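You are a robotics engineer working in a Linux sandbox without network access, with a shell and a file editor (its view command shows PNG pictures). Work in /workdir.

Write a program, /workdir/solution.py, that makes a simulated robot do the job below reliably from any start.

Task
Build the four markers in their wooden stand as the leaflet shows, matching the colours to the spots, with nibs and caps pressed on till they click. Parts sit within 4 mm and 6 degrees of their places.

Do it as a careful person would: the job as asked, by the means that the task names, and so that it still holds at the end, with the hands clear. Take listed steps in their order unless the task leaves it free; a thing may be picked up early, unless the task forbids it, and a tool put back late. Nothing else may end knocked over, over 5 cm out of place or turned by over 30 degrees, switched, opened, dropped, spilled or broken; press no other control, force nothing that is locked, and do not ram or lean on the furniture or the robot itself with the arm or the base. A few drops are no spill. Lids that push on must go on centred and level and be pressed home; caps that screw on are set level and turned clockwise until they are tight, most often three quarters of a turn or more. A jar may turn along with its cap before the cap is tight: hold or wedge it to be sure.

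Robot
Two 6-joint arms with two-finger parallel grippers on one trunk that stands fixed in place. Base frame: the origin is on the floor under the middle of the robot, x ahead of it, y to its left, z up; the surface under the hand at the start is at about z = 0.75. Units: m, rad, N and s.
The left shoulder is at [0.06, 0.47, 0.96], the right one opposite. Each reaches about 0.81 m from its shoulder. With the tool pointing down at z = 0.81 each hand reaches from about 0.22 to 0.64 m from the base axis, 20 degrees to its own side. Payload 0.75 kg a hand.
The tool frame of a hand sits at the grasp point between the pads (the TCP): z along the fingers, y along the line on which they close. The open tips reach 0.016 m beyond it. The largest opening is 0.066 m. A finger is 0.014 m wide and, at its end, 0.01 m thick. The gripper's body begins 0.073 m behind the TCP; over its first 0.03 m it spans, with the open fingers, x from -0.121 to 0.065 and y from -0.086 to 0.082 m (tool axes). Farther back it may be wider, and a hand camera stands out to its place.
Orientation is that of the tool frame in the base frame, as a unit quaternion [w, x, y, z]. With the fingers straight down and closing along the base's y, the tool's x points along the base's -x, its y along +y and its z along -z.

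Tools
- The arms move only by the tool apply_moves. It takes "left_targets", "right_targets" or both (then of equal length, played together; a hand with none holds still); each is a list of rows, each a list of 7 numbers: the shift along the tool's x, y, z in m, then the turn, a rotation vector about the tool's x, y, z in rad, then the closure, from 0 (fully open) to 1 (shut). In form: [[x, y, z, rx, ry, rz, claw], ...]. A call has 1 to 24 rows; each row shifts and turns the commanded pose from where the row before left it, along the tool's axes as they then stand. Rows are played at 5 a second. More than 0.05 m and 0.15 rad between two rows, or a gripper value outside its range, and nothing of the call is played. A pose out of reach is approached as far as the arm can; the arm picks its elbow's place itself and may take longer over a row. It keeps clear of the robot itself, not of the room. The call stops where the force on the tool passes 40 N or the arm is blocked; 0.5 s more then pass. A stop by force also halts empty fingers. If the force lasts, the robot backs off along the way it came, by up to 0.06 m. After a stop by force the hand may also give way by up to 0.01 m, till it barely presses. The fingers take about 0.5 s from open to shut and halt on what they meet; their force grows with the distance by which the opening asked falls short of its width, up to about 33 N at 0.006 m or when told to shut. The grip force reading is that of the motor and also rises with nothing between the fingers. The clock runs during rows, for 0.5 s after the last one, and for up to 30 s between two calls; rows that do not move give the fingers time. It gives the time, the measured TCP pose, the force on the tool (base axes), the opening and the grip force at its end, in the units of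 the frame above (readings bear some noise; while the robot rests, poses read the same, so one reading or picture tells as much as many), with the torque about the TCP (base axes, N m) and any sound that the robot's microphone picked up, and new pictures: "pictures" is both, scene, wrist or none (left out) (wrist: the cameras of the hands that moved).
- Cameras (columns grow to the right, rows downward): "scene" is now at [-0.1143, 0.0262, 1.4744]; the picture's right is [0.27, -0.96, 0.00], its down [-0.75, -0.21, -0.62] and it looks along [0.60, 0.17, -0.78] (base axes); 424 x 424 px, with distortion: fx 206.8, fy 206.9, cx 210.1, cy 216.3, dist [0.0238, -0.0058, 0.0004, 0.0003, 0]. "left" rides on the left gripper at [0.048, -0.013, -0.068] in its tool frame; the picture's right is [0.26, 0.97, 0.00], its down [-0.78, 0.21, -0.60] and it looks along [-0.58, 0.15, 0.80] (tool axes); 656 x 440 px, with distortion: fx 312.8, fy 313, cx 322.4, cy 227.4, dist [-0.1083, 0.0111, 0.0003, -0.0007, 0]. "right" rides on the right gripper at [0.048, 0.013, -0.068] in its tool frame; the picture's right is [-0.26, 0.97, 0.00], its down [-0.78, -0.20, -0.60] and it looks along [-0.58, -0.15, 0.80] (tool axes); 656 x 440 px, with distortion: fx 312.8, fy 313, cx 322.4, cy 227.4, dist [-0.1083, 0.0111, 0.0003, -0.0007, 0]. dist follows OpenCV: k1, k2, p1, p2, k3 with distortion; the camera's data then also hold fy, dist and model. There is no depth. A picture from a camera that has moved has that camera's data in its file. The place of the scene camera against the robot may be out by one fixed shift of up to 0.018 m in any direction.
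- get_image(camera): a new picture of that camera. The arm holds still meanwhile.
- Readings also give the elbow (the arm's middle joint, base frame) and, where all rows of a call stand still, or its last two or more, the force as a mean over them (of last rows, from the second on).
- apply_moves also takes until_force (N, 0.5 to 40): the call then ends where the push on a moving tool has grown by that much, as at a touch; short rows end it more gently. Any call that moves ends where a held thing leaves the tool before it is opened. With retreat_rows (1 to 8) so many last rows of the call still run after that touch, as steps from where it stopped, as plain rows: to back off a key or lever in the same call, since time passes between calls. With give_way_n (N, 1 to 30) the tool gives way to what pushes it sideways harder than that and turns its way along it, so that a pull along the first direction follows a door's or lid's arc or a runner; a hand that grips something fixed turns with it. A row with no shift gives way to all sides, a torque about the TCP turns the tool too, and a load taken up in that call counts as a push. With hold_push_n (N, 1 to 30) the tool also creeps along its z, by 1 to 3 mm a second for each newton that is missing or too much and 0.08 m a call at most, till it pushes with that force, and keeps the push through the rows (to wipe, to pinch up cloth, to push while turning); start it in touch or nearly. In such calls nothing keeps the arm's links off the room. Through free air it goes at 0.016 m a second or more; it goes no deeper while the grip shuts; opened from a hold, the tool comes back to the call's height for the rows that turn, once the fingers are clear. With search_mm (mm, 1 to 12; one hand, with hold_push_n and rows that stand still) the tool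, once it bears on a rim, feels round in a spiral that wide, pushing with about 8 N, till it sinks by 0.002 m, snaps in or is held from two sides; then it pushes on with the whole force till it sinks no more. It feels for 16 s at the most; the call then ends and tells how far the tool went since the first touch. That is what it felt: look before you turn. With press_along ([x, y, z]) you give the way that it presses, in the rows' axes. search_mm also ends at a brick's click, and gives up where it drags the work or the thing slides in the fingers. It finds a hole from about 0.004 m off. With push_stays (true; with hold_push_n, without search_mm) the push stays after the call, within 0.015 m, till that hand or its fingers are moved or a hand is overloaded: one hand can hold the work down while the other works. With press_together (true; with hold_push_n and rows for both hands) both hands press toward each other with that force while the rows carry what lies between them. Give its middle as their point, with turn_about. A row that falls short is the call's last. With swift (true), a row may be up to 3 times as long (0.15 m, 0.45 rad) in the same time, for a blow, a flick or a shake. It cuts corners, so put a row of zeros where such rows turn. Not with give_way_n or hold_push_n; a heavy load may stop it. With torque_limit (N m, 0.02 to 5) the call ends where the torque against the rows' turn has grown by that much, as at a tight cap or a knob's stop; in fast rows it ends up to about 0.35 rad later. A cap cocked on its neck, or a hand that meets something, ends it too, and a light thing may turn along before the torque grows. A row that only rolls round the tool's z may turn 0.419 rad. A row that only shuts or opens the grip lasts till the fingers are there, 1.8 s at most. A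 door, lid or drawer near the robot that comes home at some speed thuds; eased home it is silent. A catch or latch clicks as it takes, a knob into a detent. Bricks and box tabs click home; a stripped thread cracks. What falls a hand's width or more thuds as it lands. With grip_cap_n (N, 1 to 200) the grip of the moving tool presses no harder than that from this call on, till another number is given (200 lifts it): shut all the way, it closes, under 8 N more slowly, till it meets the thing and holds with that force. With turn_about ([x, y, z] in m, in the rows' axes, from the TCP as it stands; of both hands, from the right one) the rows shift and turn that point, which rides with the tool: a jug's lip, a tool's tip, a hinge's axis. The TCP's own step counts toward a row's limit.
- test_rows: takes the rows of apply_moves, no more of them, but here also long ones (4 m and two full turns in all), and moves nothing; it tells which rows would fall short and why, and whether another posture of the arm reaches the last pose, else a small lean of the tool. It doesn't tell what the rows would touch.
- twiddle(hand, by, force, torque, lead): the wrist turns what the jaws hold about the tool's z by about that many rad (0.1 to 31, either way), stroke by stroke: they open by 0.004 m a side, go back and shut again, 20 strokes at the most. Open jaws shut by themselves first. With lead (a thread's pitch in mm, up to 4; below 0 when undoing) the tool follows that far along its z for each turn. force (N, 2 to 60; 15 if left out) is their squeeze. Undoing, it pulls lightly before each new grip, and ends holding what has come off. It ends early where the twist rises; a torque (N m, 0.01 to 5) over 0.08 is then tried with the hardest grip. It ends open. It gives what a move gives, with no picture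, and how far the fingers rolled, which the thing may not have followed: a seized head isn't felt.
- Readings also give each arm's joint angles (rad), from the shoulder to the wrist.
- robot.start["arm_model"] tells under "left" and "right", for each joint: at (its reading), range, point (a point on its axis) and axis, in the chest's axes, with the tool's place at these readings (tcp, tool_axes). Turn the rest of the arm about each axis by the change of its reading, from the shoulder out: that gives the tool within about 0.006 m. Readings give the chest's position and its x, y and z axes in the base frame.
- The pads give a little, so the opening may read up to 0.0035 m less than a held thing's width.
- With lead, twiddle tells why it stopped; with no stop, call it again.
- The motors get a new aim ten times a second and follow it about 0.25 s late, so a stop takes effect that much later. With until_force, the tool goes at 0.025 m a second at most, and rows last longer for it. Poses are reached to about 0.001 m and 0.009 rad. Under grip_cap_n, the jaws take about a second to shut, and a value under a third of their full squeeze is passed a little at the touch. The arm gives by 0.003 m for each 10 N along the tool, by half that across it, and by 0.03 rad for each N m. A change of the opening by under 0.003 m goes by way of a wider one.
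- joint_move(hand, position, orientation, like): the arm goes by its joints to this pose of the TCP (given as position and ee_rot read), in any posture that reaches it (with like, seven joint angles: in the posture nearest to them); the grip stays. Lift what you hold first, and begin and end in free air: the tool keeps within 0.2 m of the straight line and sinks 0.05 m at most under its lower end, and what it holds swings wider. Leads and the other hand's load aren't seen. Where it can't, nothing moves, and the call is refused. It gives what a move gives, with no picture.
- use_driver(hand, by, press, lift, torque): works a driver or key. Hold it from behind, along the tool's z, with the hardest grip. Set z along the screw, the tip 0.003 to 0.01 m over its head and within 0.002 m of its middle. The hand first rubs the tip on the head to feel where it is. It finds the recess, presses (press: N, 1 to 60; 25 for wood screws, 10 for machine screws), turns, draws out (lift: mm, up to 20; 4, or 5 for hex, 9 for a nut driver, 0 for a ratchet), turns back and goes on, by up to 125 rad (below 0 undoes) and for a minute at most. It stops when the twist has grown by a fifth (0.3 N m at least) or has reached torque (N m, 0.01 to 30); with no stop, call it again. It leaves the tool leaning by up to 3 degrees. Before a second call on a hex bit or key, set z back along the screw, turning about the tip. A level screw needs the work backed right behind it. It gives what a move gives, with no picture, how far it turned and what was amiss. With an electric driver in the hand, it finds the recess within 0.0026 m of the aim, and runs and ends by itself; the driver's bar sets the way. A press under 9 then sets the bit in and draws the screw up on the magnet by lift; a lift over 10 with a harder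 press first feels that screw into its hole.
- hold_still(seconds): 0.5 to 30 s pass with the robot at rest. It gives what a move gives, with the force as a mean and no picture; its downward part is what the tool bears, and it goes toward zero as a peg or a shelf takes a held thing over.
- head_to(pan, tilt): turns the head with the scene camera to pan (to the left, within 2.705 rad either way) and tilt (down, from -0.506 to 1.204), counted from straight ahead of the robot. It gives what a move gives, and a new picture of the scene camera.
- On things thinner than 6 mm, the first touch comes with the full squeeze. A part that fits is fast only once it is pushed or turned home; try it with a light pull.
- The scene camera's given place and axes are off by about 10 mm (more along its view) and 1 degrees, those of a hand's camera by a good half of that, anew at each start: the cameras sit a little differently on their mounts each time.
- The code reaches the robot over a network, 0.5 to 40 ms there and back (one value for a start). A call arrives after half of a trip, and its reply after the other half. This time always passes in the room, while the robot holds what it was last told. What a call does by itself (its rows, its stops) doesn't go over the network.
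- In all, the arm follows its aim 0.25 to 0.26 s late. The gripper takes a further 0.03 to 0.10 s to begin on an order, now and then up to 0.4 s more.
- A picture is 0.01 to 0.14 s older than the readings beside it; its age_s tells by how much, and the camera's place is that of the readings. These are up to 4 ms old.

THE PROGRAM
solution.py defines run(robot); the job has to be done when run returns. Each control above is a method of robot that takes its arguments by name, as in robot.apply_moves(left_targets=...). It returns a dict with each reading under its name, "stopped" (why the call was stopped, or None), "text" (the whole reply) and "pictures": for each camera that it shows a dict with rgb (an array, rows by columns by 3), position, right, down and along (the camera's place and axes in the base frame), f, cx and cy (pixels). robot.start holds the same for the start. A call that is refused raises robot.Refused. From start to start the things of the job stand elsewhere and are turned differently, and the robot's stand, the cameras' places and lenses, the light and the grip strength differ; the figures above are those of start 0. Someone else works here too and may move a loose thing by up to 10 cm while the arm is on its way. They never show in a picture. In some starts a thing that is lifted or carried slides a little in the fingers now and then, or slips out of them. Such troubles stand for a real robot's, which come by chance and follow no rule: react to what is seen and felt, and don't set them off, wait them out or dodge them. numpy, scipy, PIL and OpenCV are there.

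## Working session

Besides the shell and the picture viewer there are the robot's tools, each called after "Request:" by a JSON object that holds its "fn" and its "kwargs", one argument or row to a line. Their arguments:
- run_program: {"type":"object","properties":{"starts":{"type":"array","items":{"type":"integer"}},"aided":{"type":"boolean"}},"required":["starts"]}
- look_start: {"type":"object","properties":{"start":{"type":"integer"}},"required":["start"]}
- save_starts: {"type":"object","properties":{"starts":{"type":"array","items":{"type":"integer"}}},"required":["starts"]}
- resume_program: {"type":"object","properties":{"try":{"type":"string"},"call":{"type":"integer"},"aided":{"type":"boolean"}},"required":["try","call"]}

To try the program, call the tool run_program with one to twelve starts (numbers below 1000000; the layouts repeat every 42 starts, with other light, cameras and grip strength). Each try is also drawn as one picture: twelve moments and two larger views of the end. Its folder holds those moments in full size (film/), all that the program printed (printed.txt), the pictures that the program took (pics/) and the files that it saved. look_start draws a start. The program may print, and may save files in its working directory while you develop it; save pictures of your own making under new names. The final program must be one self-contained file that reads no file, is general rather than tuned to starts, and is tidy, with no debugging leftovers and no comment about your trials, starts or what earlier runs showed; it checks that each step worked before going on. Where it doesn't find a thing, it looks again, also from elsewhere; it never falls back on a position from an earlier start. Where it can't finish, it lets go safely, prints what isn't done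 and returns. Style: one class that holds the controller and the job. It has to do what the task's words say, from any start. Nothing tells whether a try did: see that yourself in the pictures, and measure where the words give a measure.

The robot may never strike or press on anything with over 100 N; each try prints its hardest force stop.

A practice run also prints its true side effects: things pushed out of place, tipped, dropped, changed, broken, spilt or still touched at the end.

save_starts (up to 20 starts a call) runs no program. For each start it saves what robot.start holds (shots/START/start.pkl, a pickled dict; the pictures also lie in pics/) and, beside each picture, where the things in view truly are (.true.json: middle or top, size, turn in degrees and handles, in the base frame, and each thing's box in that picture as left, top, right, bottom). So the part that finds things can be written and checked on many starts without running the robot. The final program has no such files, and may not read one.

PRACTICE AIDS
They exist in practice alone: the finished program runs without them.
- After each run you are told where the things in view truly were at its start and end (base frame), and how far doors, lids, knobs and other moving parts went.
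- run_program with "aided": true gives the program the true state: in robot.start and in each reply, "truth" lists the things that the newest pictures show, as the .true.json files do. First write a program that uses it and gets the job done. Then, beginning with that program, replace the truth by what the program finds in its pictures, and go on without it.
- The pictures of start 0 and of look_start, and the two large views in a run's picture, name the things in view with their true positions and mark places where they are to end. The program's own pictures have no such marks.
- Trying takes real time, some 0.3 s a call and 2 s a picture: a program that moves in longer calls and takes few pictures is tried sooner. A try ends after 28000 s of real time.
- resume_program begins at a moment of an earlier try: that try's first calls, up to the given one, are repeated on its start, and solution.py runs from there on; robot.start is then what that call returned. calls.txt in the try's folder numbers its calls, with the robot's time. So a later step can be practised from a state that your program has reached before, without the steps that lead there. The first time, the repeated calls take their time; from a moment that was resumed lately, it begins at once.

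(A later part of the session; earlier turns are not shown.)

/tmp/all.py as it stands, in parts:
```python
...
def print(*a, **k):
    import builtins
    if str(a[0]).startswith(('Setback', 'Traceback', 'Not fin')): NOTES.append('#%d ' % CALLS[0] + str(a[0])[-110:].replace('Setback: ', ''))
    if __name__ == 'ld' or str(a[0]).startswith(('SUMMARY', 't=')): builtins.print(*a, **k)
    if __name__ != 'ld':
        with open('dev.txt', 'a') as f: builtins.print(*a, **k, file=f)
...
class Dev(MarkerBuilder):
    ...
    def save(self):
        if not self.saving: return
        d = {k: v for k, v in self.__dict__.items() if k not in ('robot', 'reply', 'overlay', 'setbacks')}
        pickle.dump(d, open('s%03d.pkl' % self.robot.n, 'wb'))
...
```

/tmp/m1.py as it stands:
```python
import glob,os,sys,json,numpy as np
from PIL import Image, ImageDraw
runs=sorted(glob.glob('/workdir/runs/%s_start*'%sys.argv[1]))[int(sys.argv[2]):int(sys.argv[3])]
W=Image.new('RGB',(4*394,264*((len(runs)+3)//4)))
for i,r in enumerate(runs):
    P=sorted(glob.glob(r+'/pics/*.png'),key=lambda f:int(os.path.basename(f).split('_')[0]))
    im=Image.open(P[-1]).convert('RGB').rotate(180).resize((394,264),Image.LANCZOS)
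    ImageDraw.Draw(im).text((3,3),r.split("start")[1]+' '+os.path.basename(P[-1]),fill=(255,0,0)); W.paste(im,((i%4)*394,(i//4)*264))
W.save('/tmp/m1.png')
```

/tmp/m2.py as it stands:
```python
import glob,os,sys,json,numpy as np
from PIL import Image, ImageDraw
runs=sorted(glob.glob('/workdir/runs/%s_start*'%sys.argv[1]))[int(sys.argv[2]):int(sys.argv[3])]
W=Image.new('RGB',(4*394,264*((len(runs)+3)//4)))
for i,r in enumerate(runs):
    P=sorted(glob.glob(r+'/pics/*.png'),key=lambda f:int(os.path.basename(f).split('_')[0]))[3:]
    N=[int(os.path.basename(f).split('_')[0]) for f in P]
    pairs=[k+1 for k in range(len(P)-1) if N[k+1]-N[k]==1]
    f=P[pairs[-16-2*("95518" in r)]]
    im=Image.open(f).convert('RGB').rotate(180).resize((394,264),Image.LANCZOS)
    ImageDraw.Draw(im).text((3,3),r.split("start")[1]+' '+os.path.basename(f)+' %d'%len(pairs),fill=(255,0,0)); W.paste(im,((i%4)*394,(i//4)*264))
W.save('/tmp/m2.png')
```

Request:
{"fn": "run_program", "kwargs": {
  "starts": [115748,210337,211892,213451,215011,216569,218126,219685,221240,222797,224357,225917]
}}

```text
start 115748: the program ran to its end; ended at 1122 s after 741 calls; force stops 0; side effects: none; picture: runs/067_start115748/film.png
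truly, at the start (base frame, m): marker stand middle [0.57, -0.004, 0.768], turned 138.0 degrees; orange marker barrel middle [0.511, 0.211, 0.775], turned -89.0 degrees; orange ink cartridge middle [0.57, -0.205, 0.802], turned -90.0 degrees; purple marker barrel middle [0.512, 0.325, 0.775], turned -90.0 degrees; purple ink cartridge middle [0.57, -0.305, 0.802], turned -90.0 degrees; green marker barrel middle [0.512, 0.175, 0.775], turned -90.0 degrees; green ink cartridge middle [0.57, -0.155, 0.802], turned -90.0 degrees; blue marker barrel middle [0.51, 0.282, 0.775], turned -92.0 degrees; blue ink cartridge middle [0.57, -0.255, 0.802], turned -90.0 degrees; marker nib middle [0.51, -0.155, 0.797], turned -90.0 degrees; orange round cap middle [0.45, -0.305, 0.789], turned -90.0 degrees; marker nib middle [0.51, -0.205, 0.797], turned -90.0 degrees; purple round cap middle [0.45, -0.255, 0.789], turned -90.0 degrees; marker nib middle [0.51, -0.255, 0.797], turned -90.0 degrees; green round cap middle [0.45, -0.205, 0.789], turned -90.0 degrees; marker nib middle [0.51, -0.305, 0.797], turned -90.0 degrees
truly, at the end (base frame, m): marker stand middle [0.571, -0.005, 0.768], turned 138.0 degrees; orange marker barrel middle [0.625, -0.066, 0.802], turned 138.0 degrees; purple marker barrel middle [0.586, -0.029, 0.802], turned -133.0 degrees; green marker barrel middle [0.546, 0.007, 0.802], turned -42.0 degrees; blue marker barrel middle [0.506, 0.044, 0.802], turned -133.0 degrees; marker nib middle [0.625, -0.066, 0.865], turned -148.0 degrees; orange round cap middle [0.625, -0.066, 0.883], turned 168.0 degrees; marker nib middle [0.586, -0.029, 0.865], turned -164.0 degrees; purple round cap middle [0.586, -0.029, 0.883], turned -178.0 degrees;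 marker nib middle [0.546, 0.007, 0.865], turned -163.0 degrees; green round cap middle [0.546, 0.007, 0.883], turned 17.0 degrees; marker nib middle [0.506, 0.044, 0.865], turned -148.0 degrees; blue round cap middle [0.506, 0.044, 0.883], turned 3.0 degrees; wooden pumpkin middle [0.46, 0.54, 0.775], turned -90.0 degrees; wooden pumpkin middle [0.46, 0.48, 0.775], turned -90.0 degrees; bearing cap middle [0.455, -0.55, 0.759], turned -90.0 degrees
Setback: the kit's mat was not found

start 210337: the program ran to its end; ended at 1099 s after 716 calls; force stops 0; side effects: none; picture: runs/067_start210337/film.png
truly, at the start (base frame, m): marker stand middle [0.362, 0.208, 0.768], turned 16.0 degrees; orange marker barrel middle [0.312, 0.425, 0.775], turned -90.0 degrees; orange ink cartridge middle [0.37, -0.005, 0.802], turned -90.0 degrees; purple marker barrel middle [0.312, 0.516, 0.775], turned -86.0 degrees; purple ink cartridge middle [0.37, -0.105, 0.802], turned -90.0 degrees; green marker barrel middle [0.312, 0.375, 0.775], turned -90.0 degrees; green ink cartridge middle [0.37, 0.045, 0.802], turned -90.0 degrees; blue marker barrel middle [0.312, 0.475, 0.775], turned -90.0 degrees; blue ink cartridge middle [0.37, -0.055, 0.802], turned -90.0 degrees; marker nib middle [0.31, 0.045, 0.797], turned -90.0 degrees; orange round cap middle [0.25, -0.105, 0.789], turned -90.0 degrees; marker nib middle [0.31, -0.005, 0.797], turned -90.0 degrees; purple round cap middle [0.25, -0.055, 0.789], turned -90.0 degrees; marker nib middle [0.31, -0.055, 0.797], turned -90.0 degrees; green round cap middle [0.25, -0.005, 0.789], turned -90.0 degrees; marker nib middle [0.31, -0.105, 0.797], turned -90.0 degrees
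truly, at the end (base frame, m): marker stand middle [0.364, 0.207, 0.768], turned 16.0 degrees; orange marker barrel middle [0.284, 0.192, 0.802], turned -164.0 degrees; purple marker barrel middle [0.335, 0.207, 0.802], turned -164.0 degrees; green marker barrel middle [0.387, 0.221, 0.802], turned -164.0 degrees; blue marker barrel middle [0.44, 0.236, 0.802], turned -164.0 degrees; marker nib middle [0.44, 0.236, 0.865], turned -75.0 degrees; orange round cap middle [0.284, 0.192, 0.883], turned 89.0 degrees; marker nib middle [0.284, 0.192, 0.865], turned 89.0 degrees; purple round cap middle [0.335, 0.207, 0.883], turned 89.0 degrees; marker nib middle [0.387, 0.221, 0.865], turned -45.0 degrees; green round cap middle [0.387, 0.221, 0.883], turned 90.0 degrees; marker nib middle [0.335, 0.207, 0.865], turned 89.0 degrees; blue round cap middle [0.44, 0.236, 0.883], turned 15.0 degrees; tall tree middle [0.392, 0.666, 0.809], turned -90.0 degrees; plywood ghost middle [0.35, 0.67, 0.788], turned -90.0 degrees; crimper frame middle [0.283, -0.485, 0.803], turned -90.0 degrees
Setback: the nib or its seat has shifted
Setback: the nib or its seat has shifted

start 211892: the program ran to its end; ended at 994 s after 676 calls; force stops 0; side effects: none; picture: runs/067_start211892/film.png
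truly, at the start (base frame, m): marker stand middle [0.5, 0.106, 0.768], turned 166.0 degrees; orange marker barrel middle [0.462, 0.375, 0.775], turned -90.0 degrees; orange ink cartridge middle [0.52, -0.055, 0.802], turned -90.0 degrees; purple marker barrel middle [0.462, 0.475, 0.775], turned -90.0 degrees; purple ink cartridge middle [0.52, -0.155, 0.802], turned -90.0 degrees; green marker barrel middle [0.466, 0.329, 0.775], turned -87.0 degrees; green ink cartridge middle [0.52, -0.005, 0.802], turned -90.0 degrees; blue marker barrel middle [0.462, 0.411, 0.775], turned -89.0 degrees; blue ink cartridge middle [0.52, -0.105, 0.802], turned -90.0 degrees; marker nib middle [0.46, -0.005, 0.797], turned -90.0 degrees; orange round cap middle [0.4, -0.155, 0.789], turned -90.0 degrees; marker nib middle [0.46, -0.055, 0.797], turned -90.0 degrees; purple round cap middle [0.4, -0.105, 0.789], turned -90.0 degrees; marker nib middle [0.46, -0.105, 0.797], turned -90.0 degrees; green round cap middle [0.4, -0.055, 0.789], turned -90.0 degrees; marker nib middle [0.46, -0.155, 0.797], turned -90.0 degrees
truly, at the end (base frame, m): marker stand middle [0.422, 0.154, 0.768], turned 166.0 degrees; orange marker barrel middle [0.498, 0.127, 0.802], turned 166.0 degrees; purple marker barrel middle [0.446, 0.14, 0.802], turned -104.0 degrees; green marker barrel middle [0.394, 0.153, 0.802], turned -104.0 degrees; blue marker barrel middle [0.342, 0.166, 0.802], turned -104.0 degrees; marker nib middle [0.498, 0.127, 0.865], turned -62.0 degrees; orange round cap middle [0.498, 0.127, 0.883], turned -75.0 degrees; purple round cap middle [0.446, 0.14, 0.883], turned -149.0 degrees; marker nib middle [0.446, 0.14, 0.865], turned -147.0 degrees; green round cap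 middle [0.394, 0.153, 0.883], turned -75.0 degrees; blue round cap middle [0.342, 0.166, 0.883], turned -74.0 degrees; wooden pumpkin middle [0.41, 0.63, 0.775], turned -90.0 degrees; crimper frame middle [0.433, -0.535, 0.803], turned -90.0 degrees; wooden pumpkin middle [0.41, 0.69, 0.775], turned -90.0 degrees; plywood bat middle [0.458, 0.622, 0.772], turned -90.0 degrees; hand wheel middle [0.39, -0.726, 0.78], turned -131.0 degrees
Setback: the stand is not where it was

start 213451: the program ran to its end; ended at 1031 s after 681 calls; force stops 0; side effects: none; picture: runs/067_start213451/film.png
truly, at the start (base frame, m): marker stand middle [0.343, 0.08, 0.768], turned -27.0 degrees; orange marker barrel middle [0.312, 0.275, 0.775], turned -90.0 degrees; orange ink cartridge middle [0.37, -0.155, 0.802], turned -90.0 degrees; purple marker barrel middle [0.317, 0.379, 0.775], turned -92.0 degrees; purple ink cartridge middle [0.37, -0.255, 0.802], turned -90.0 degrees; green marker barrel middle [0.31, 0.235, 0.775], turned -92.0 degrees; green ink cartridge middle [0.37, -0.105, 0.802], turned -90.0 degrees; blue marker barrel middle [0.306, 0.318, 0.775], turned -86.0 degrees; blue ink cartridge middle [0.37, -0.205, 0.802], turned -90.0 degrees; marker nib middle [0.31, -0.105, 0.797], turned -90.0 degrees; orange round cap middle [0.25, -0.255, 0.789], turned -90.0 degrees; marker nib middle [0.31, -0.155, 0.797], turned -90.0 degrees; purple round cap middle [0.25, -0.205, 0.789], turned -90.0 degrees; marker nib middle [0.31, -0.205, 0.797], turned -90.0 degrees; green round cap middle [0.25, -0.155, 0.789], turned -90.0 degrees; marker nib middle [0.31, -0.255, 0.797], turned -90.0 degrees
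truly, at the end (base frame, m): marker stand middle [0.345, 0.079, 0.768], turned -27.0 degrees; orange marker barrel middle [0.277, 0.123, 0.802], turned 153.0 degrees; purple marker barrel middle [0.325, 0.098, 0.802], turned -117.0 degrees; green marker barrel middle [0.373, 0.074, 0.802], turned -117.0 degrees; blue marker barrel middle [0.421, 0.048, 0.802], turned -117.0 degrees; marker nib middle [0.421, 0.048, 0.865], turned -58.0 degrees; orange round cap middle [0.277, 0.123, 0.883], turned 78.0 degrees; marker nib middle [0.277, 0.123, 0.865], turned 78.0 degrees; purple round cap middle [0.325, 0.098, 0.883], turned 63.0 degrees; marker nib middle [0.373, 0.074, 0.865], turned 124.0 degrees; green round cap middle [0.373, 0.074, 0.883], turned 64.0 degrees; marker nib middle [0.325, 0.098, 0.865], turned 94.0 degrees; blue round cap middle [0.421, 0.048, 0.883], turned -28.0 degrees; plywood moon middle [0.434, 0.56, 0.815], turned -90.0 degrees; forked tree middle [0.392, 0.602, 0.809], turned -90.0 degrees; tall tree middle [0.392, 0.516, 0.809], turned -90.0 degrees

start 215011: the program ran to its end; ended at 954 s after 662 calls; force stops 0; side effects: none; picture: runs/067_start215011/film.png
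truly, at the start (base frame, m): marker stand middle [0.446, 0.103, 0.768], turned -27.0 degrees; orange marker barrel middle [0.413, 0.324, 0.775], turned -86.0 degrees; orange ink cartridge middle [0.47, -0.105, 0.802], turned -90.0 degrees; purple marker barrel middle [0.413, 0.414, 0.775], turned -91.0 degrees; purple ink cartridge middle [0.47, -0.205, 0.802], turned -90.0 degrees; green marker barrel middle [0.417, 0.266, 0.775], turned -87.0 degrees; green ink cartridge middle [0.47, -0.055, 0.802], turned -90.0 degrees; blue marker barrel middle [0.412, 0.375, 0.775], turned -90.0 degrees; blue ink cartridge middle [0.47, -0.155, 0.802], turned -90.0 degrees; marker nib middle [0.41, -0.055, 0.797], turned -90.0 degrees; orange round cap middle [0.35, -0.205, 0.789], turned -90.0 degrees; marker nib middle [0.41, -0.105, 0.797], turned -90.0 degrees; purple round cap middle [0.35, -0.155, 0.789], turned -90.0 degrees; marker nib middle [0.41, -0.155, 0.797], turned -90.0 degrees; green round cap middle [0.35, -0.105, 0.789], turned -90.0 degrees; marker nib middle [0.41, -0.205, 0.797], turned -90.0 degrees
truly, at the end (base frame, m): marker stand middle [0.446, 0.103, 0.768], turned -28.0 degrees; orange marker barrel middle [0.378, 0.147, 0.802], turned -118.0 degrees; purple marker barrel middle [0.426, 0.122, 0.802], turned -117.0 degrees; green marker barrel middle [0.474, 0.098, 0.802], turned -118.0 degrees; blue marker barrel middle [0.522, 0.072, 0.802], turned -118.0 degrees; marker nib middle [0.522, 0.072, 0.865], turned -58.0 degrees; orange round cap middle [0.378, 0.147, 0.883], turned 168.0 degrees; marker nib middle [0.474, 0.098, 0.865], turned -58.0 degrees; purple round cap middle [0.426, 0.122, 0.883], turned 168.0 degrees; marker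 nib middle [0.426, 0.122, 0.865], turned -163.0 degrees; green round cap middle [0.474, 0.098, 0.883], turned -58.0 degrees; marker nib middle [0.378, 0.147, 0.865], turned -177.0 degrees; blue round cap middle [0.522, 0.072, 0.883], turned -74.0 degrees; wooden pumpkin middle [0.36, 0.58, 0.775], turned -90.0 degrees; wooden pumpkin middle [0.36, 0.64, 0.775], turned -90.0 degrees; plywood bat middle [0.408, 0.572, 0.772], turned -90.0 degrees

start 216569: the program ran to its end; ended at 1012 s after 672 calls; force stops 0; side effects: none; picture: runs/067_start216569/film.png
truly, at the start (base frame, m): marker stand middle [0.428, 0.047, 0.768], turned -47.0 degrees; orange marker barrel middle [0.412, 0.275, 0.775], turned -90.0 degrees; orange ink cartridge middle [0.47, -0.155, 0.802], turned -90.0 degrees; purple marker barrel middle [0.405, 0.369, 0.775], turned -87.0 degrees; purple ink cartridge middle [0.47, -0.255, 0.802], turned -90.0 degrees; green marker barrel middle [0.409, 0.235, 0.775], turned -90.0 degrees; green ink cartridge middle [0.47, -0.105, 0.802], turned -90.0 degrees; blue marker barrel middle [0.408, 0.314, 0.775], turned -95.0 degrees; blue ink cartridge middle [0.47, -0.205, 0.802], turned -90.0 degrees; marker nib middle [0.41, -0.105, 0.797], turned -90.0 degrees; orange round cap middle [0.35, -0.255, 0.789], turned -90.0 degrees; marker nib middle [0.41, -0.155, 0.797], turned -90.0 degrees; purple round cap middle [0.35, -0.205, 0.789], turned -90.0 degrees; marker nib middle [0.41, -0.205, 0.797], turned -90.0 degrees; green round cap middle [0.35, -0.155, 0.789], turned -90.0 degrees; marker nib middle [0.41, -0.255, 0.797], turned -90.0 degrees
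truly, at the end (base frame, m): marker stand middle [0.431, 0.046, 0.768], turned -47.0 degrees; orange marker barrel middle [0.381, 0.11, 0.802], turned -137.0 degrees; purple marker barrel middle [0.418, 0.071, 0.802], turned -137.0 degrees; green marker barrel middle [0.455, 0.032, 0.802], turned -137.0 degrees; blue marker barrel middle [0.491, -0.008, 0.802], turned -137.0 degrees; marker nib middle [0.418, 0.071, 0.865], turned -152.0 degrees; orange round cap middle [0.381, 0.11, 0.883], turned 147.0 degrees; marker nib middle [0.381, 0.11, 0.865], turned -167.0 degrees; purple round cap middle [0.418, 0.071, 0.883], turned 74.0 degrees; marker nib middle [0.491, -0.008, 0.865], turned 177.0 degrees; green round cap middle [0.455, 0.032, 0.883], turned 59.0 degrees; marker nib middle [0.455, 0.032, 0.865], turned 149.0 degrees; blue round cap middle [0.491, -0.008, 0.883], turned 13.0 degrees; wooden pumpkin middle [0.36, 0.53, 0.775], turned -90.0 degrees; wooden pumpkin middle [0.36, 0.59, 0.775], turned -90.0 degrees; plywood gravestone middle [0.408, 0.602, 0.779], turned -90.0 degrees
Setback: the nib did not go in

start 218126: the program ran to its end; ended at 962 s after 648 calls; force stops 0; side effects: none; picture: runs/067_start218126/film.png
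truly, at the start (base frame, m): marker stand middle [0.496, 0.016, 0.768], turned -63.0 degrees; orange marker barrel middle [0.412, 0.229, 0.775], turned -90.0 degrees; orange ink cartridge middle [0.47, -0.205, 0.802], turned -90.0 degrees; purple marker barrel middle [0.409, 0.323, 0.775], turned -76.0 degrees; purple ink cartridge middle [0.47, -0.305, 0.802], turned -90.0 degrees; green marker barrel middle [0.405, 0.175, 0.775], turned -94.0 degrees; green ink cartridge middle [0.47, -0.155, 0.802], turned -90.0 degrees; blue marker barrel middle [0.406, 0.273, 0.775], turned -94.0 degrees; blue ink cartridge middle [0.47, -0.255, 0.802], turned -90.0 degrees; marker nib middle [0.41, -0.155, 0.797], turned -90.0 degrees; orange round cap middle [0.35, -0.305, 0.789], turned -90.0 degrees; marker nib middle [0.41, -0.205, 0.797], turned -90.0 degrees; purple round cap middle [0.35, -0.255, 0.789], turned -90.0 degrees; marker nib middle [0.41, -0.255, 0.797], turned -90.0 degrees; green round cap middle [0.35, -0.205, 0.789], turned -90.0 degrees; marker nib middle [0.41, -0.305, 0.797], turned -90.0 degrees
truly, at the end (base frame, m): marker stand middle [0.496, 0.015, 0.768], turned -62.0 degrees; orange marker barrel middle [0.465, 0.091, 0.802], turned -153.0 degrees; purple marker barrel middle [0.491, 0.043, 0.802], turned -152.0 degrees; green marker barrel middle [0.515, -0.005, 0.802], turned -153.0 degrees; blue marker barrel middle [0.54, -0.053, 0.802], turned -152.0 degrees; marker nib middle [0.515, -0.005, 0.865], turned 162.0 degrees; orange round cap middle [0.465, 0.091, 0.883], turned -62.0 degrees; marker nib middle [0.491, 0.043, 0.865], turned 162.0 degrees; purple round cap middle [0.491, 0.043, 0.883], turned 132.0 degrees; green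 round cap middle [0.515, -0.005, 0.883], turned 58.0 degrees; marker nib middle [0.465, 0.091, 0.865], turned 87.0 degrees; blue round cap middle [0.54, -0.053, 0.883], turned 42.0 degrees; wooden pumpkin middle [0.36, 0.54, 0.775], turned -90.0 degrees; wooden pumpkin middle [0.36, 0.48, 0.775], turned -90.0 degrees; plywood gravestone middle [0.408, 0.552, 0.779], turned -90.0 degrees; bearing cap middle [0.355, -0.55, 0.759], turned -90.0 degrees

start 219685: the program ran to its end; ended at 998 s after 660 calls; force stops 0; side effects: none; picture: runs/067_start219685/film.png
truly, at the start (base frame, m): marker stand middle [0.348, 0.123, 0.768], turned 4.0 degrees; orange marker barrel middle [0.314, 0.318, 0.775], turned -90.0 degrees; orange ink cartridge middle [0.37, -0.105, 0.802], turned -90.0 degrees; purple marker barrel middle [0.314, 0.429, 0.775], turned -86.0 degrees; purple ink cartridge middle [0.37, -0.205, 0.802], turned -90.0 degrees; green marker barrel middle [0.309, 0.27, 0.775], turned -85.0 degrees; green ink cartridge middle [0.37, -0.055, 0.802], turned -90.0 degrees; blue marker barrel middle [0.311, 0.383, 0.775], turned -92.0 degrees; blue ink cartridge middle [0.37, -0.155, 0.802], turned -90.0 degrees; marker nib middle [0.31, -0.055, 0.797], turned -90.0 degrees; orange round cap middle [0.25, -0.205, 0.789], turned -90.0 degrees; marker nib middle [0.31, -0.105, 0.797], turned -90.0 degrees; purple round cap middle [0.25, -0.155, 0.789], turned -90.0 degrees; marker nib middle [0.31, -0.155, 0.797], turned -90.0 degrees; green round cap middle [0.25, -0.105, 0.789], turned -90.0 degrees; marker nib middle [0.31, -0.205, 0.797], turned -90.0 degrees
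truly, at the end (base frame, m): marker stand middle [0.348, 0.123, 0.768], turned 4.0 degrees; orange marker barrel middle [0.267, 0.125, 0.802], turned -176.0 degrees; purple marker barrel middle [0.321, 0.128, 0.802], turned -176.0 degrees; orange round cap middle [0.267, 0.125, 0.883], turned 79.0 degrees; marker nib middle [0.267, 0.125, 0.865], turned 139.0 degrees; purple round cap middle [0.321, 0.128, 0.883], turned -161.0 degrees; green round cap middle [0.375, 0.132, 0.883], turned -56.0 degrees; marker nib middle [0.321, 0.128, 0.865], turned 153.0 degrees; blue round cap middle [0.429, 0.136, 0.883], turned -40.0 degrees; plywood moon middle [0.434, 0.61, 0.815], turned -90.0 degrees; tall tree middle [0.392, 0.566, 0.809], turned -90.0 degrees; plywood ghost middle [0.35, 0.57, 0.788], turned -90.0 degrees; forked tree middle [0.392, 0.652, 0.809], turned -90.0 degrees; plywood bat middle [0.308, 0.572, 0.772], turned -90.0 degrees; crimper frame middle [0.283, -0.585, 0.803], turned -90.0 degrees; wooden pumpkin middle [0.26, 0.58, 0.775], turned -90.0 degrees

start 221240: the program ran to its end; ended at 978 s after 665 calls; force stops 0; side effects: none; picture: runs/067_start221240/film.png
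truly, at the start (base frame, m): marker stand middle [0.535, 0.052, 0.768], turned 156.0 degrees; orange marker barrel middle [0.512, 0.275, 0.775], turned -90.0 degrees; orange ink cartridge middle [0.57, -0.155, 0.802], turned -90.0 degrees; purple marker barrel middle [0.512, 0.375, 0.775], turned -90.0 degrees; purple ink cartridge middle [0.57, -0.255, 0.802], turned -90.0 degrees; green marker barrel middle [0.513, 0.221, 0.775], turned -94.0 degrees; green ink cartridge middle [0.57, -0.105, 0.802], turned -90.0 degrees; blue marker barrel middle [0.514, 0.332, 0.775], turned -87.0 degrees; blue ink cartridge middle [0.57, -0.205, 0.802], turned -90.0 degrees; marker nib middle [0.51, -0.105, 0.797], turned -90.0 degrees; orange round cap middle [0.45, -0.255, 0.789], turned -90.0 degrees; marker nib middle [0.51, -0.155, 0.797], turned -90.0 degrees; purple round cap middle [0.45, -0.205, 0.789], turned -90.0 degrees; marker nib middle [0.51, -0.205, 0.797], turned -90.0 degrees; green round cap middle [0.45, -0.155, 0.789], turned -90.0 degrees; marker nib middle [0.51, -0.255, 0.797], turned -90.0 degrees
truly, at the end (base frame, m): marker stand middle [0.535, 0.049, 0.768], turned 155.0 degrees; orange marker barrel middle [0.605, 0.008, 0.802], turned -115.0 degrees; purple marker barrel middle [0.556, 0.031, 0.802], turned -115.0 degrees; green marker barrel middle [0.508, 0.054, 0.802], turned -115.0 degrees; blue marker barrel middle [0.458, 0.077, 0.802], turned -115.0 degrees; marker nib middle [0.556, 0.031, 0.865], turned -147.0 degrees; orange round cap middle [0.605, 0.008, 0.883], turned -56.0 degrees; marker nib middle [0.605, 0.008, 0.865], turned -161.0 degrees; purple round cap middle [0.556, 0.031, 0.883], turned 34.0 degrees; marker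 nib middle [0.508, 0.054, 0.865], turned -146.0 degrees; green round cap middle [0.508, 0.054, 0.883], turned 19.0 degrees; marker nib middle [0.458, 0.077, 0.865], turned -160.0 degrees; blue round cap middle [0.458, 0.077, 0.883], turned -36.0 degrees; wooden pumpkin middle [0.46, 0.59, 0.775], turned -90.0 degrees; wooden pumpkin middle [0.46, 0.53, 0.775], turned -90.0 degrees; bearing cap middle [0.455, -0.5, 0.759], turned -90.0 degrees
Setback: the nib did not go in

start 222797: the program ran to its end; ended at 1026 s after 680 calls; force stops 0; side effects: none; picture: runs/067_start222797/film.png
truly, at the start (base frame, m): marker stand middle [0.356, 0.036, 0.768], turned 23.0 degrees; orange marker barrel middle [0.356, 0.226, 0.775], turned -83.0 degrees; orange ink cartridge middle [0.42, -0.205, 0.802], turned -90.0 degrees; purple marker barrel middle [0.359, 0.313, 0.775], turned -87.0 degrees; purple ink cartridge middle [0.42, -0.305, 0.802], turned -90.0 degrees; green marker barrel middle [0.362, 0.175, 0.775], turned -90.0 degrees; green ink cartridge middle [0.42, -0.155, 0.802], turned -90.0 degrees; blue marker barrel middle [0.364, 0.272, 0.775], turned -86.0 degrees; blue ink cartridge middle [0.42, -0.255, 0.802], turned -90.0 degrees; marker nib middle [0.36, -0.155, 0.797], turned -90.0 degrees; orange round cap middle [0.3, -0.305, 0.789], turned -90.0 degrees; marker nib middle [0.36, -0.205, 0.797], turned -90.0 degrees; purple round cap middle [0.3, -0.255, 0.789], turned -90.0 degrees; marker nib middle [0.36, -0.255, 0.797], turned -90.0 degrees; green round cap middle [0.3, -0.205, 0.789], turned -90.0 degrees; marker nib middle [0.36, -0.305, 0.797], turned -90.0 degrees
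truly, at the end (base frame, m): marker stand middle [0.356, 0.036, 0.768], turned 23.0 degrees; orange marker barrel middle [0.279, 0.012, 0.802], turned -157.0 degrees; purple marker barrel middle [0.329, 0.033, 0.802], turned -157.0 degrees; green marker barrel middle [0.378, 0.054, 0.802], turned -157.0 degrees; blue marker barrel middle [0.428, 0.075, 0.802], turned -157.0 degrees; marker nib middle [0.329, 0.033, 0.865], turned 142.0 degrees; orange round cap middle [0.279, 0.012, 0.883], turned 158.0 degrees; marker nib middle [0.279, 0.012, 0.865], turned 143.0 degrees; purple round cap middle [0.329, 0.033, 0.883], turned 84.0 degrees; marker nib middle [0.428, 0.075, 0.865], turned 121.0 degrees; green round cap middle [0.378, 0.054, 0.883], turned 111.0 degrees; marker nib middle [0.378, 0.054, 0.865], turned 82.0 degrees; blue round cap middle [0.428, 0.075, 0.883], turned 129.0 degrees; wooden pumpkin middle [0.31, 0.54, 0.775], turned -90.0 degrees; plywood gravestone middle [0.358, 0.552, 0.779], turned -90.0 degrees; forked tree middle [0.442, 0.552, 0.809], turned -90.0 degrees

start 224357: the program ran to its end; ended at 1123 s after 712 calls; force stops 0; side effects: none; picture: runs/067_start224357/film.png
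truly, at the start (base frame, m): marker stand middle [0.349, 0.21, 0.768], turned 109.0 degrees; orange marker barrel middle [0.362, 0.425, 0.775], turned -90.0 degrees; orange ink cartridge middle [0.42, -0.005, 0.802], turned -90.0 degrees; purple marker barrel middle [0.362, 0.525, 0.775], turned -90.0 degrees; purple ink cartridge middle [0.42, -0.105, 0.802], turned -90.0 degrees; green marker barrel middle [0.363, 0.378, 0.775], turned -98.0 degrees; green ink cartridge middle [0.42, 0.045, 0.802], turned -90.0 degrees; blue marker barrel middle [0.361, 0.489, 0.775], turned -89.0 degrees; blue ink cartridge middle [0.42, -0.055, 0.802], turned -90.0 degrees; marker nib middle [0.36, 0.045, 0.797], turned -90.0 degrees; orange round cap middle [0.3, -0.105, 0.789], turned -90.0 degrees; marker nib middle [0.36, -0.005, 0.797], turned -90.0 degrees; purple round cap middle [0.3, -0.055, 0.789], turned -90.0 degrees; marker nib middle [0.36, -0.055, 0.797], turned -90.0 degrees; green round cap middle [0.3, -0.005, 0.789], turned -90.0 degrees; marker nib middle [0.36, -0.105, 0.797], turned -90.0 degrees
truly, at the end (base frame, m): marker stand middle [0.35, 0.21, 0.768], turned 109.0 degrees; orange marker barrel middle [0.37, 0.131, 0.802], turned -71.0 degrees; purple marker barrel middle [0.352, 0.182, 0.802], turned 19.0 degrees; green marker barrel middle [0.334, 0.233, 0.802], turned -161.0 degrees; blue marker barrel middle [0.316, 0.284, 0.802], turned -161.0 degrees; marker nib middle [0.316, 0.284, 0.865], turned 93.0 degrees; orange round cap middle [0.37, 0.131, 0.883], turned -71.0 degrees; marker nib middle [0.334, 0.233, 0.865], turned 65.0 degrees; purple round cap middle [0.352, 0.182, 0.883], turned 81.0 degrees; marker nib middle [0.352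, 0.182, 0.865], turned 95.0 degrees; green round cap middle [0.334, 0.233, 0.883], turned -70.0 degrees; marker nib middle [0.37, 0.131, 0.865], turned -146.0 degrees; blue round cap middle [0.316, 0.284, 0.883], turned 65.0 degrees; hand wheel middle [0.29, -0.676, 0.78], turned -131.0 degrees; crimper frame middle [0.333, -0.485, 0.803], turned -90.0 degrees; wooden pumpkin middle [0.31, 0.68, 0.775], turned -90.0 degrees

start 225917: the program ran to its end; ended at 1044 s after 689 calls; force stops 0; side effects: none; picture: runs/067_start225917/film.png
truly, at the start (base frame, m): marker stand middle [0.388, 0.214, 0.768], turned 69.0 degrees; orange marker barrel middle [0.362, 0.423, 0.775], turned -79.0 degrees; orange ink cartridge middle [0.42, -0.005, 0.802], turned -90.0 degrees; purple marker barrel middle [0.362, 0.515, 0.775], turned -92.0 degrees; purple ink cartridge middle [0.42, -0.105, 0.802], turned -90.0 degrees; green marker barrel middle [0.362, 0.375, 0.775], turned -90.0 degrees; green ink cartridge middle [0.42, 0.045, 0.802], turned -90.0 degrees; blue marker barrel middle [0.362, 0.475, 0.775], turned -90.0 degrees; blue ink cartridge middle [0.42, -0.055, 0.802], turned -90.0 degrees; marker nib middle [0.36, 0.045, 0.797], turned -90.0 degrees; orange round cap middle [0.3, -0.105, 0.789], turned -90.0 degrees; marker nib middle [0.36, -0.005, 0.797], turned -90.0 degrees; purple round cap middle [0.3, -0.055, 0.789], turned -90.0 degrees; marker nib middle [0.36, -0.055, 0.797], turned -90.0 degrees; green round cap middle [0.3, -0.005, 0.789], turned -90.0 degrees; marker nib middle [0.36, -0.105, 0.797], turned -90.0 degrees
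truly, at the end (base frame, m): marker stand middle [0.387, 0.213, 0.768], turned 69.0 degrees; orange marker barrel middle [0.351, 0.14, 0.802], turned -111.0 degrees; purple marker barrel middle [0.37, 0.191, 0.802], turned -111.0 degrees; green marker barrel middle [0.39, 0.241, 0.802], turned -111.0 degrees; blue marker barrel middle [0.409, 0.291, 0.802], turned -111.0 degrees; marker nib middle [0.409, 0.291, 0.865], turned -3.0 degrees; orange round cap middle [0.351, 0.14, 0.883], turned 159.0 degrees; marker nib middle [0.39, 0.241, 0.865], turned 68.0 degrees; purple round cap middle [0.37, 0.191, 0.883], turned 99.0 degrees; marker nib middle [0.37, 0.191, 0.865], turned 98.0 degrees; green round cap middle [0.39, 0.241, 0.883], turned 68.0 degrees; marker nib middle [0.351, 0.14, 0.865], turned 54.0 degrees; blue round cap middle [0.409, 0.291, 0.883], turned 144.0 degrees; hand wheel middle [0.29, -0.676, 0.78], turned -131.0 degrees; crimper frame middle [0.333, -0.485, 0.803], turned -90.0 degrees; rubber roller middle [0.365, -0.691, 0.773], turned 180.0 degrees
```

```bash
cd /workdir; python /tmp/m1.py 067 0 12; sed -i 's/pairs\[-16-2\*("95518" in r)\]/pairs[-16-2*(r[-6:] in ("216569","221240"))]/' /tmp/m2.py; python /tmp/m2.py 067 0 12
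```

```text
(no output)
```

View /tmp/m1.png

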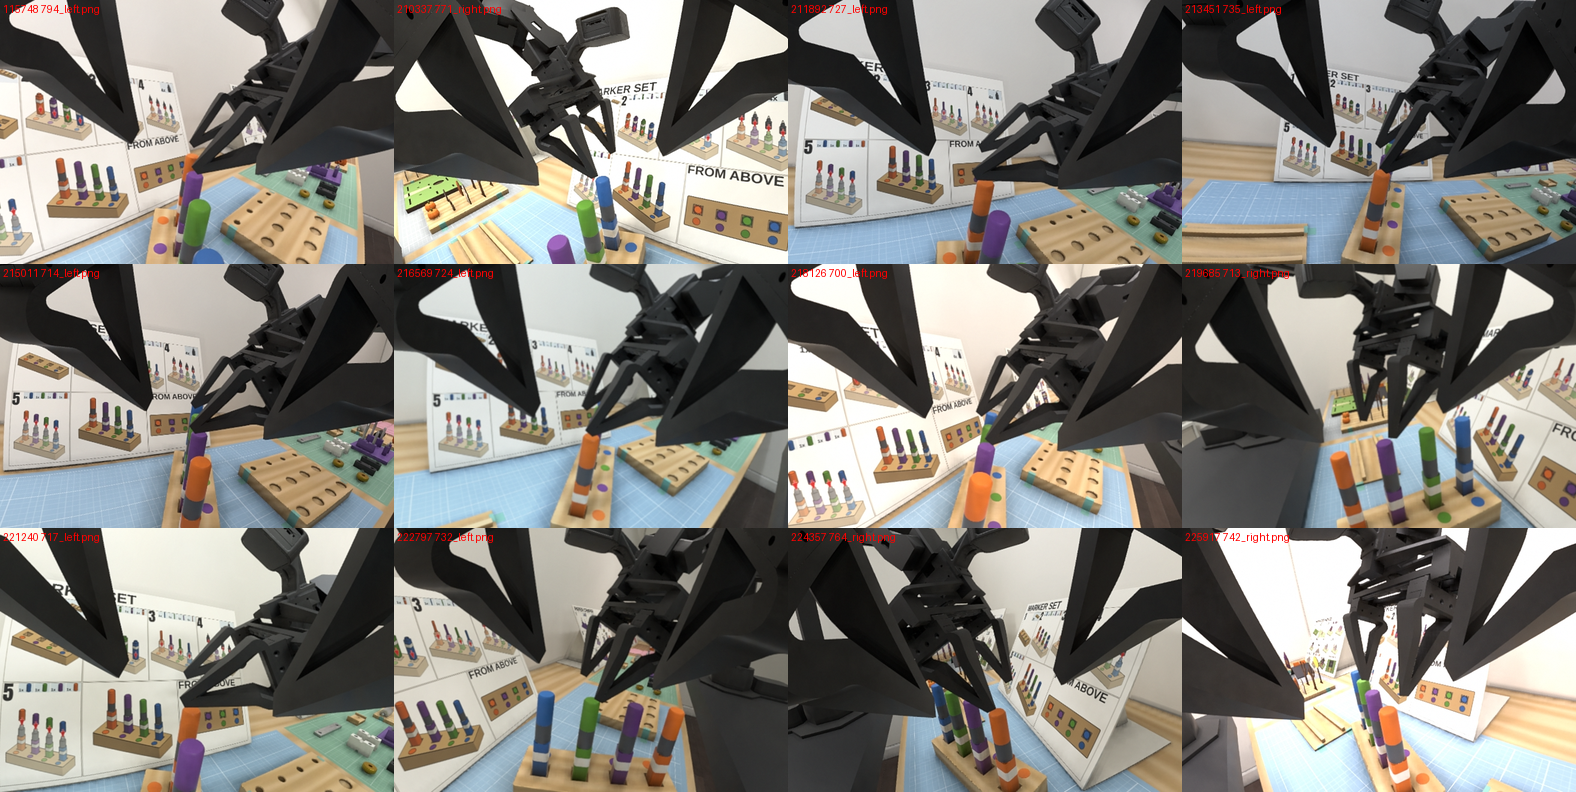

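View /tmp/m2.png

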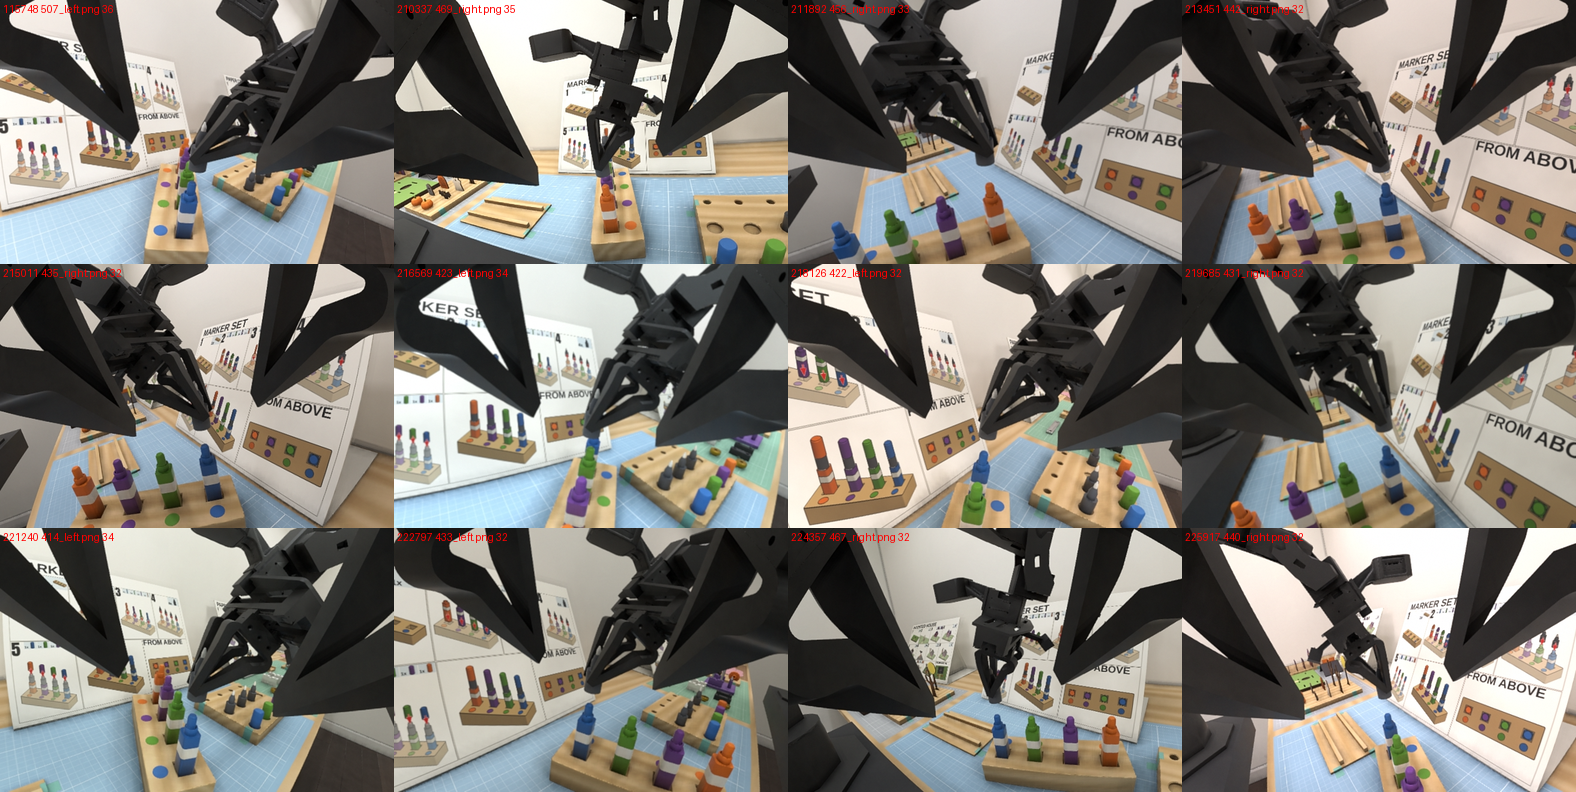

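```bash
cd /workdir; python - <<'E'
import glob,os
from PIL import Image, ImageDraw
r='runs/067_start210337'
P=sorted(glob.glob(r+'/pics/*.png'),key=lambda f:int(os.path.basename(f).split('_')[0]))[3:]
Q=[f for f in P if 440<int(os.path.basename(f).split('_')[0])<625]
print(len(Q)); Q=Q[:48]
W=Image.new('RGB',(8*200,134*6))
for i,f in enumerate(Q):
    im=Image.open(f).convert('RGB').rotate(180).resize((200,134),Image.LANCZOS)
    ImageDraw.Draw(im).text((3,3),os.path.basename(f),fill=(255,0,0)); W.paste(im,((i%8)*200,(i//8)*134))
W.save('/tmp/a.png')
E
python -c "
print([(s,s%42) for s in [230163,231718,233276,234835,236391,237950,239508,241064,242623,244182,245739,247296]])"
```

```text
45
[(230163, 3), (231718, 4), (233276, 8), (234835, 13), (236391, 15), (237950, 20), (239508, 24), (241064, 26), (242623, 31), (244182, 36), (245739, 39), (247296, 0)]
```

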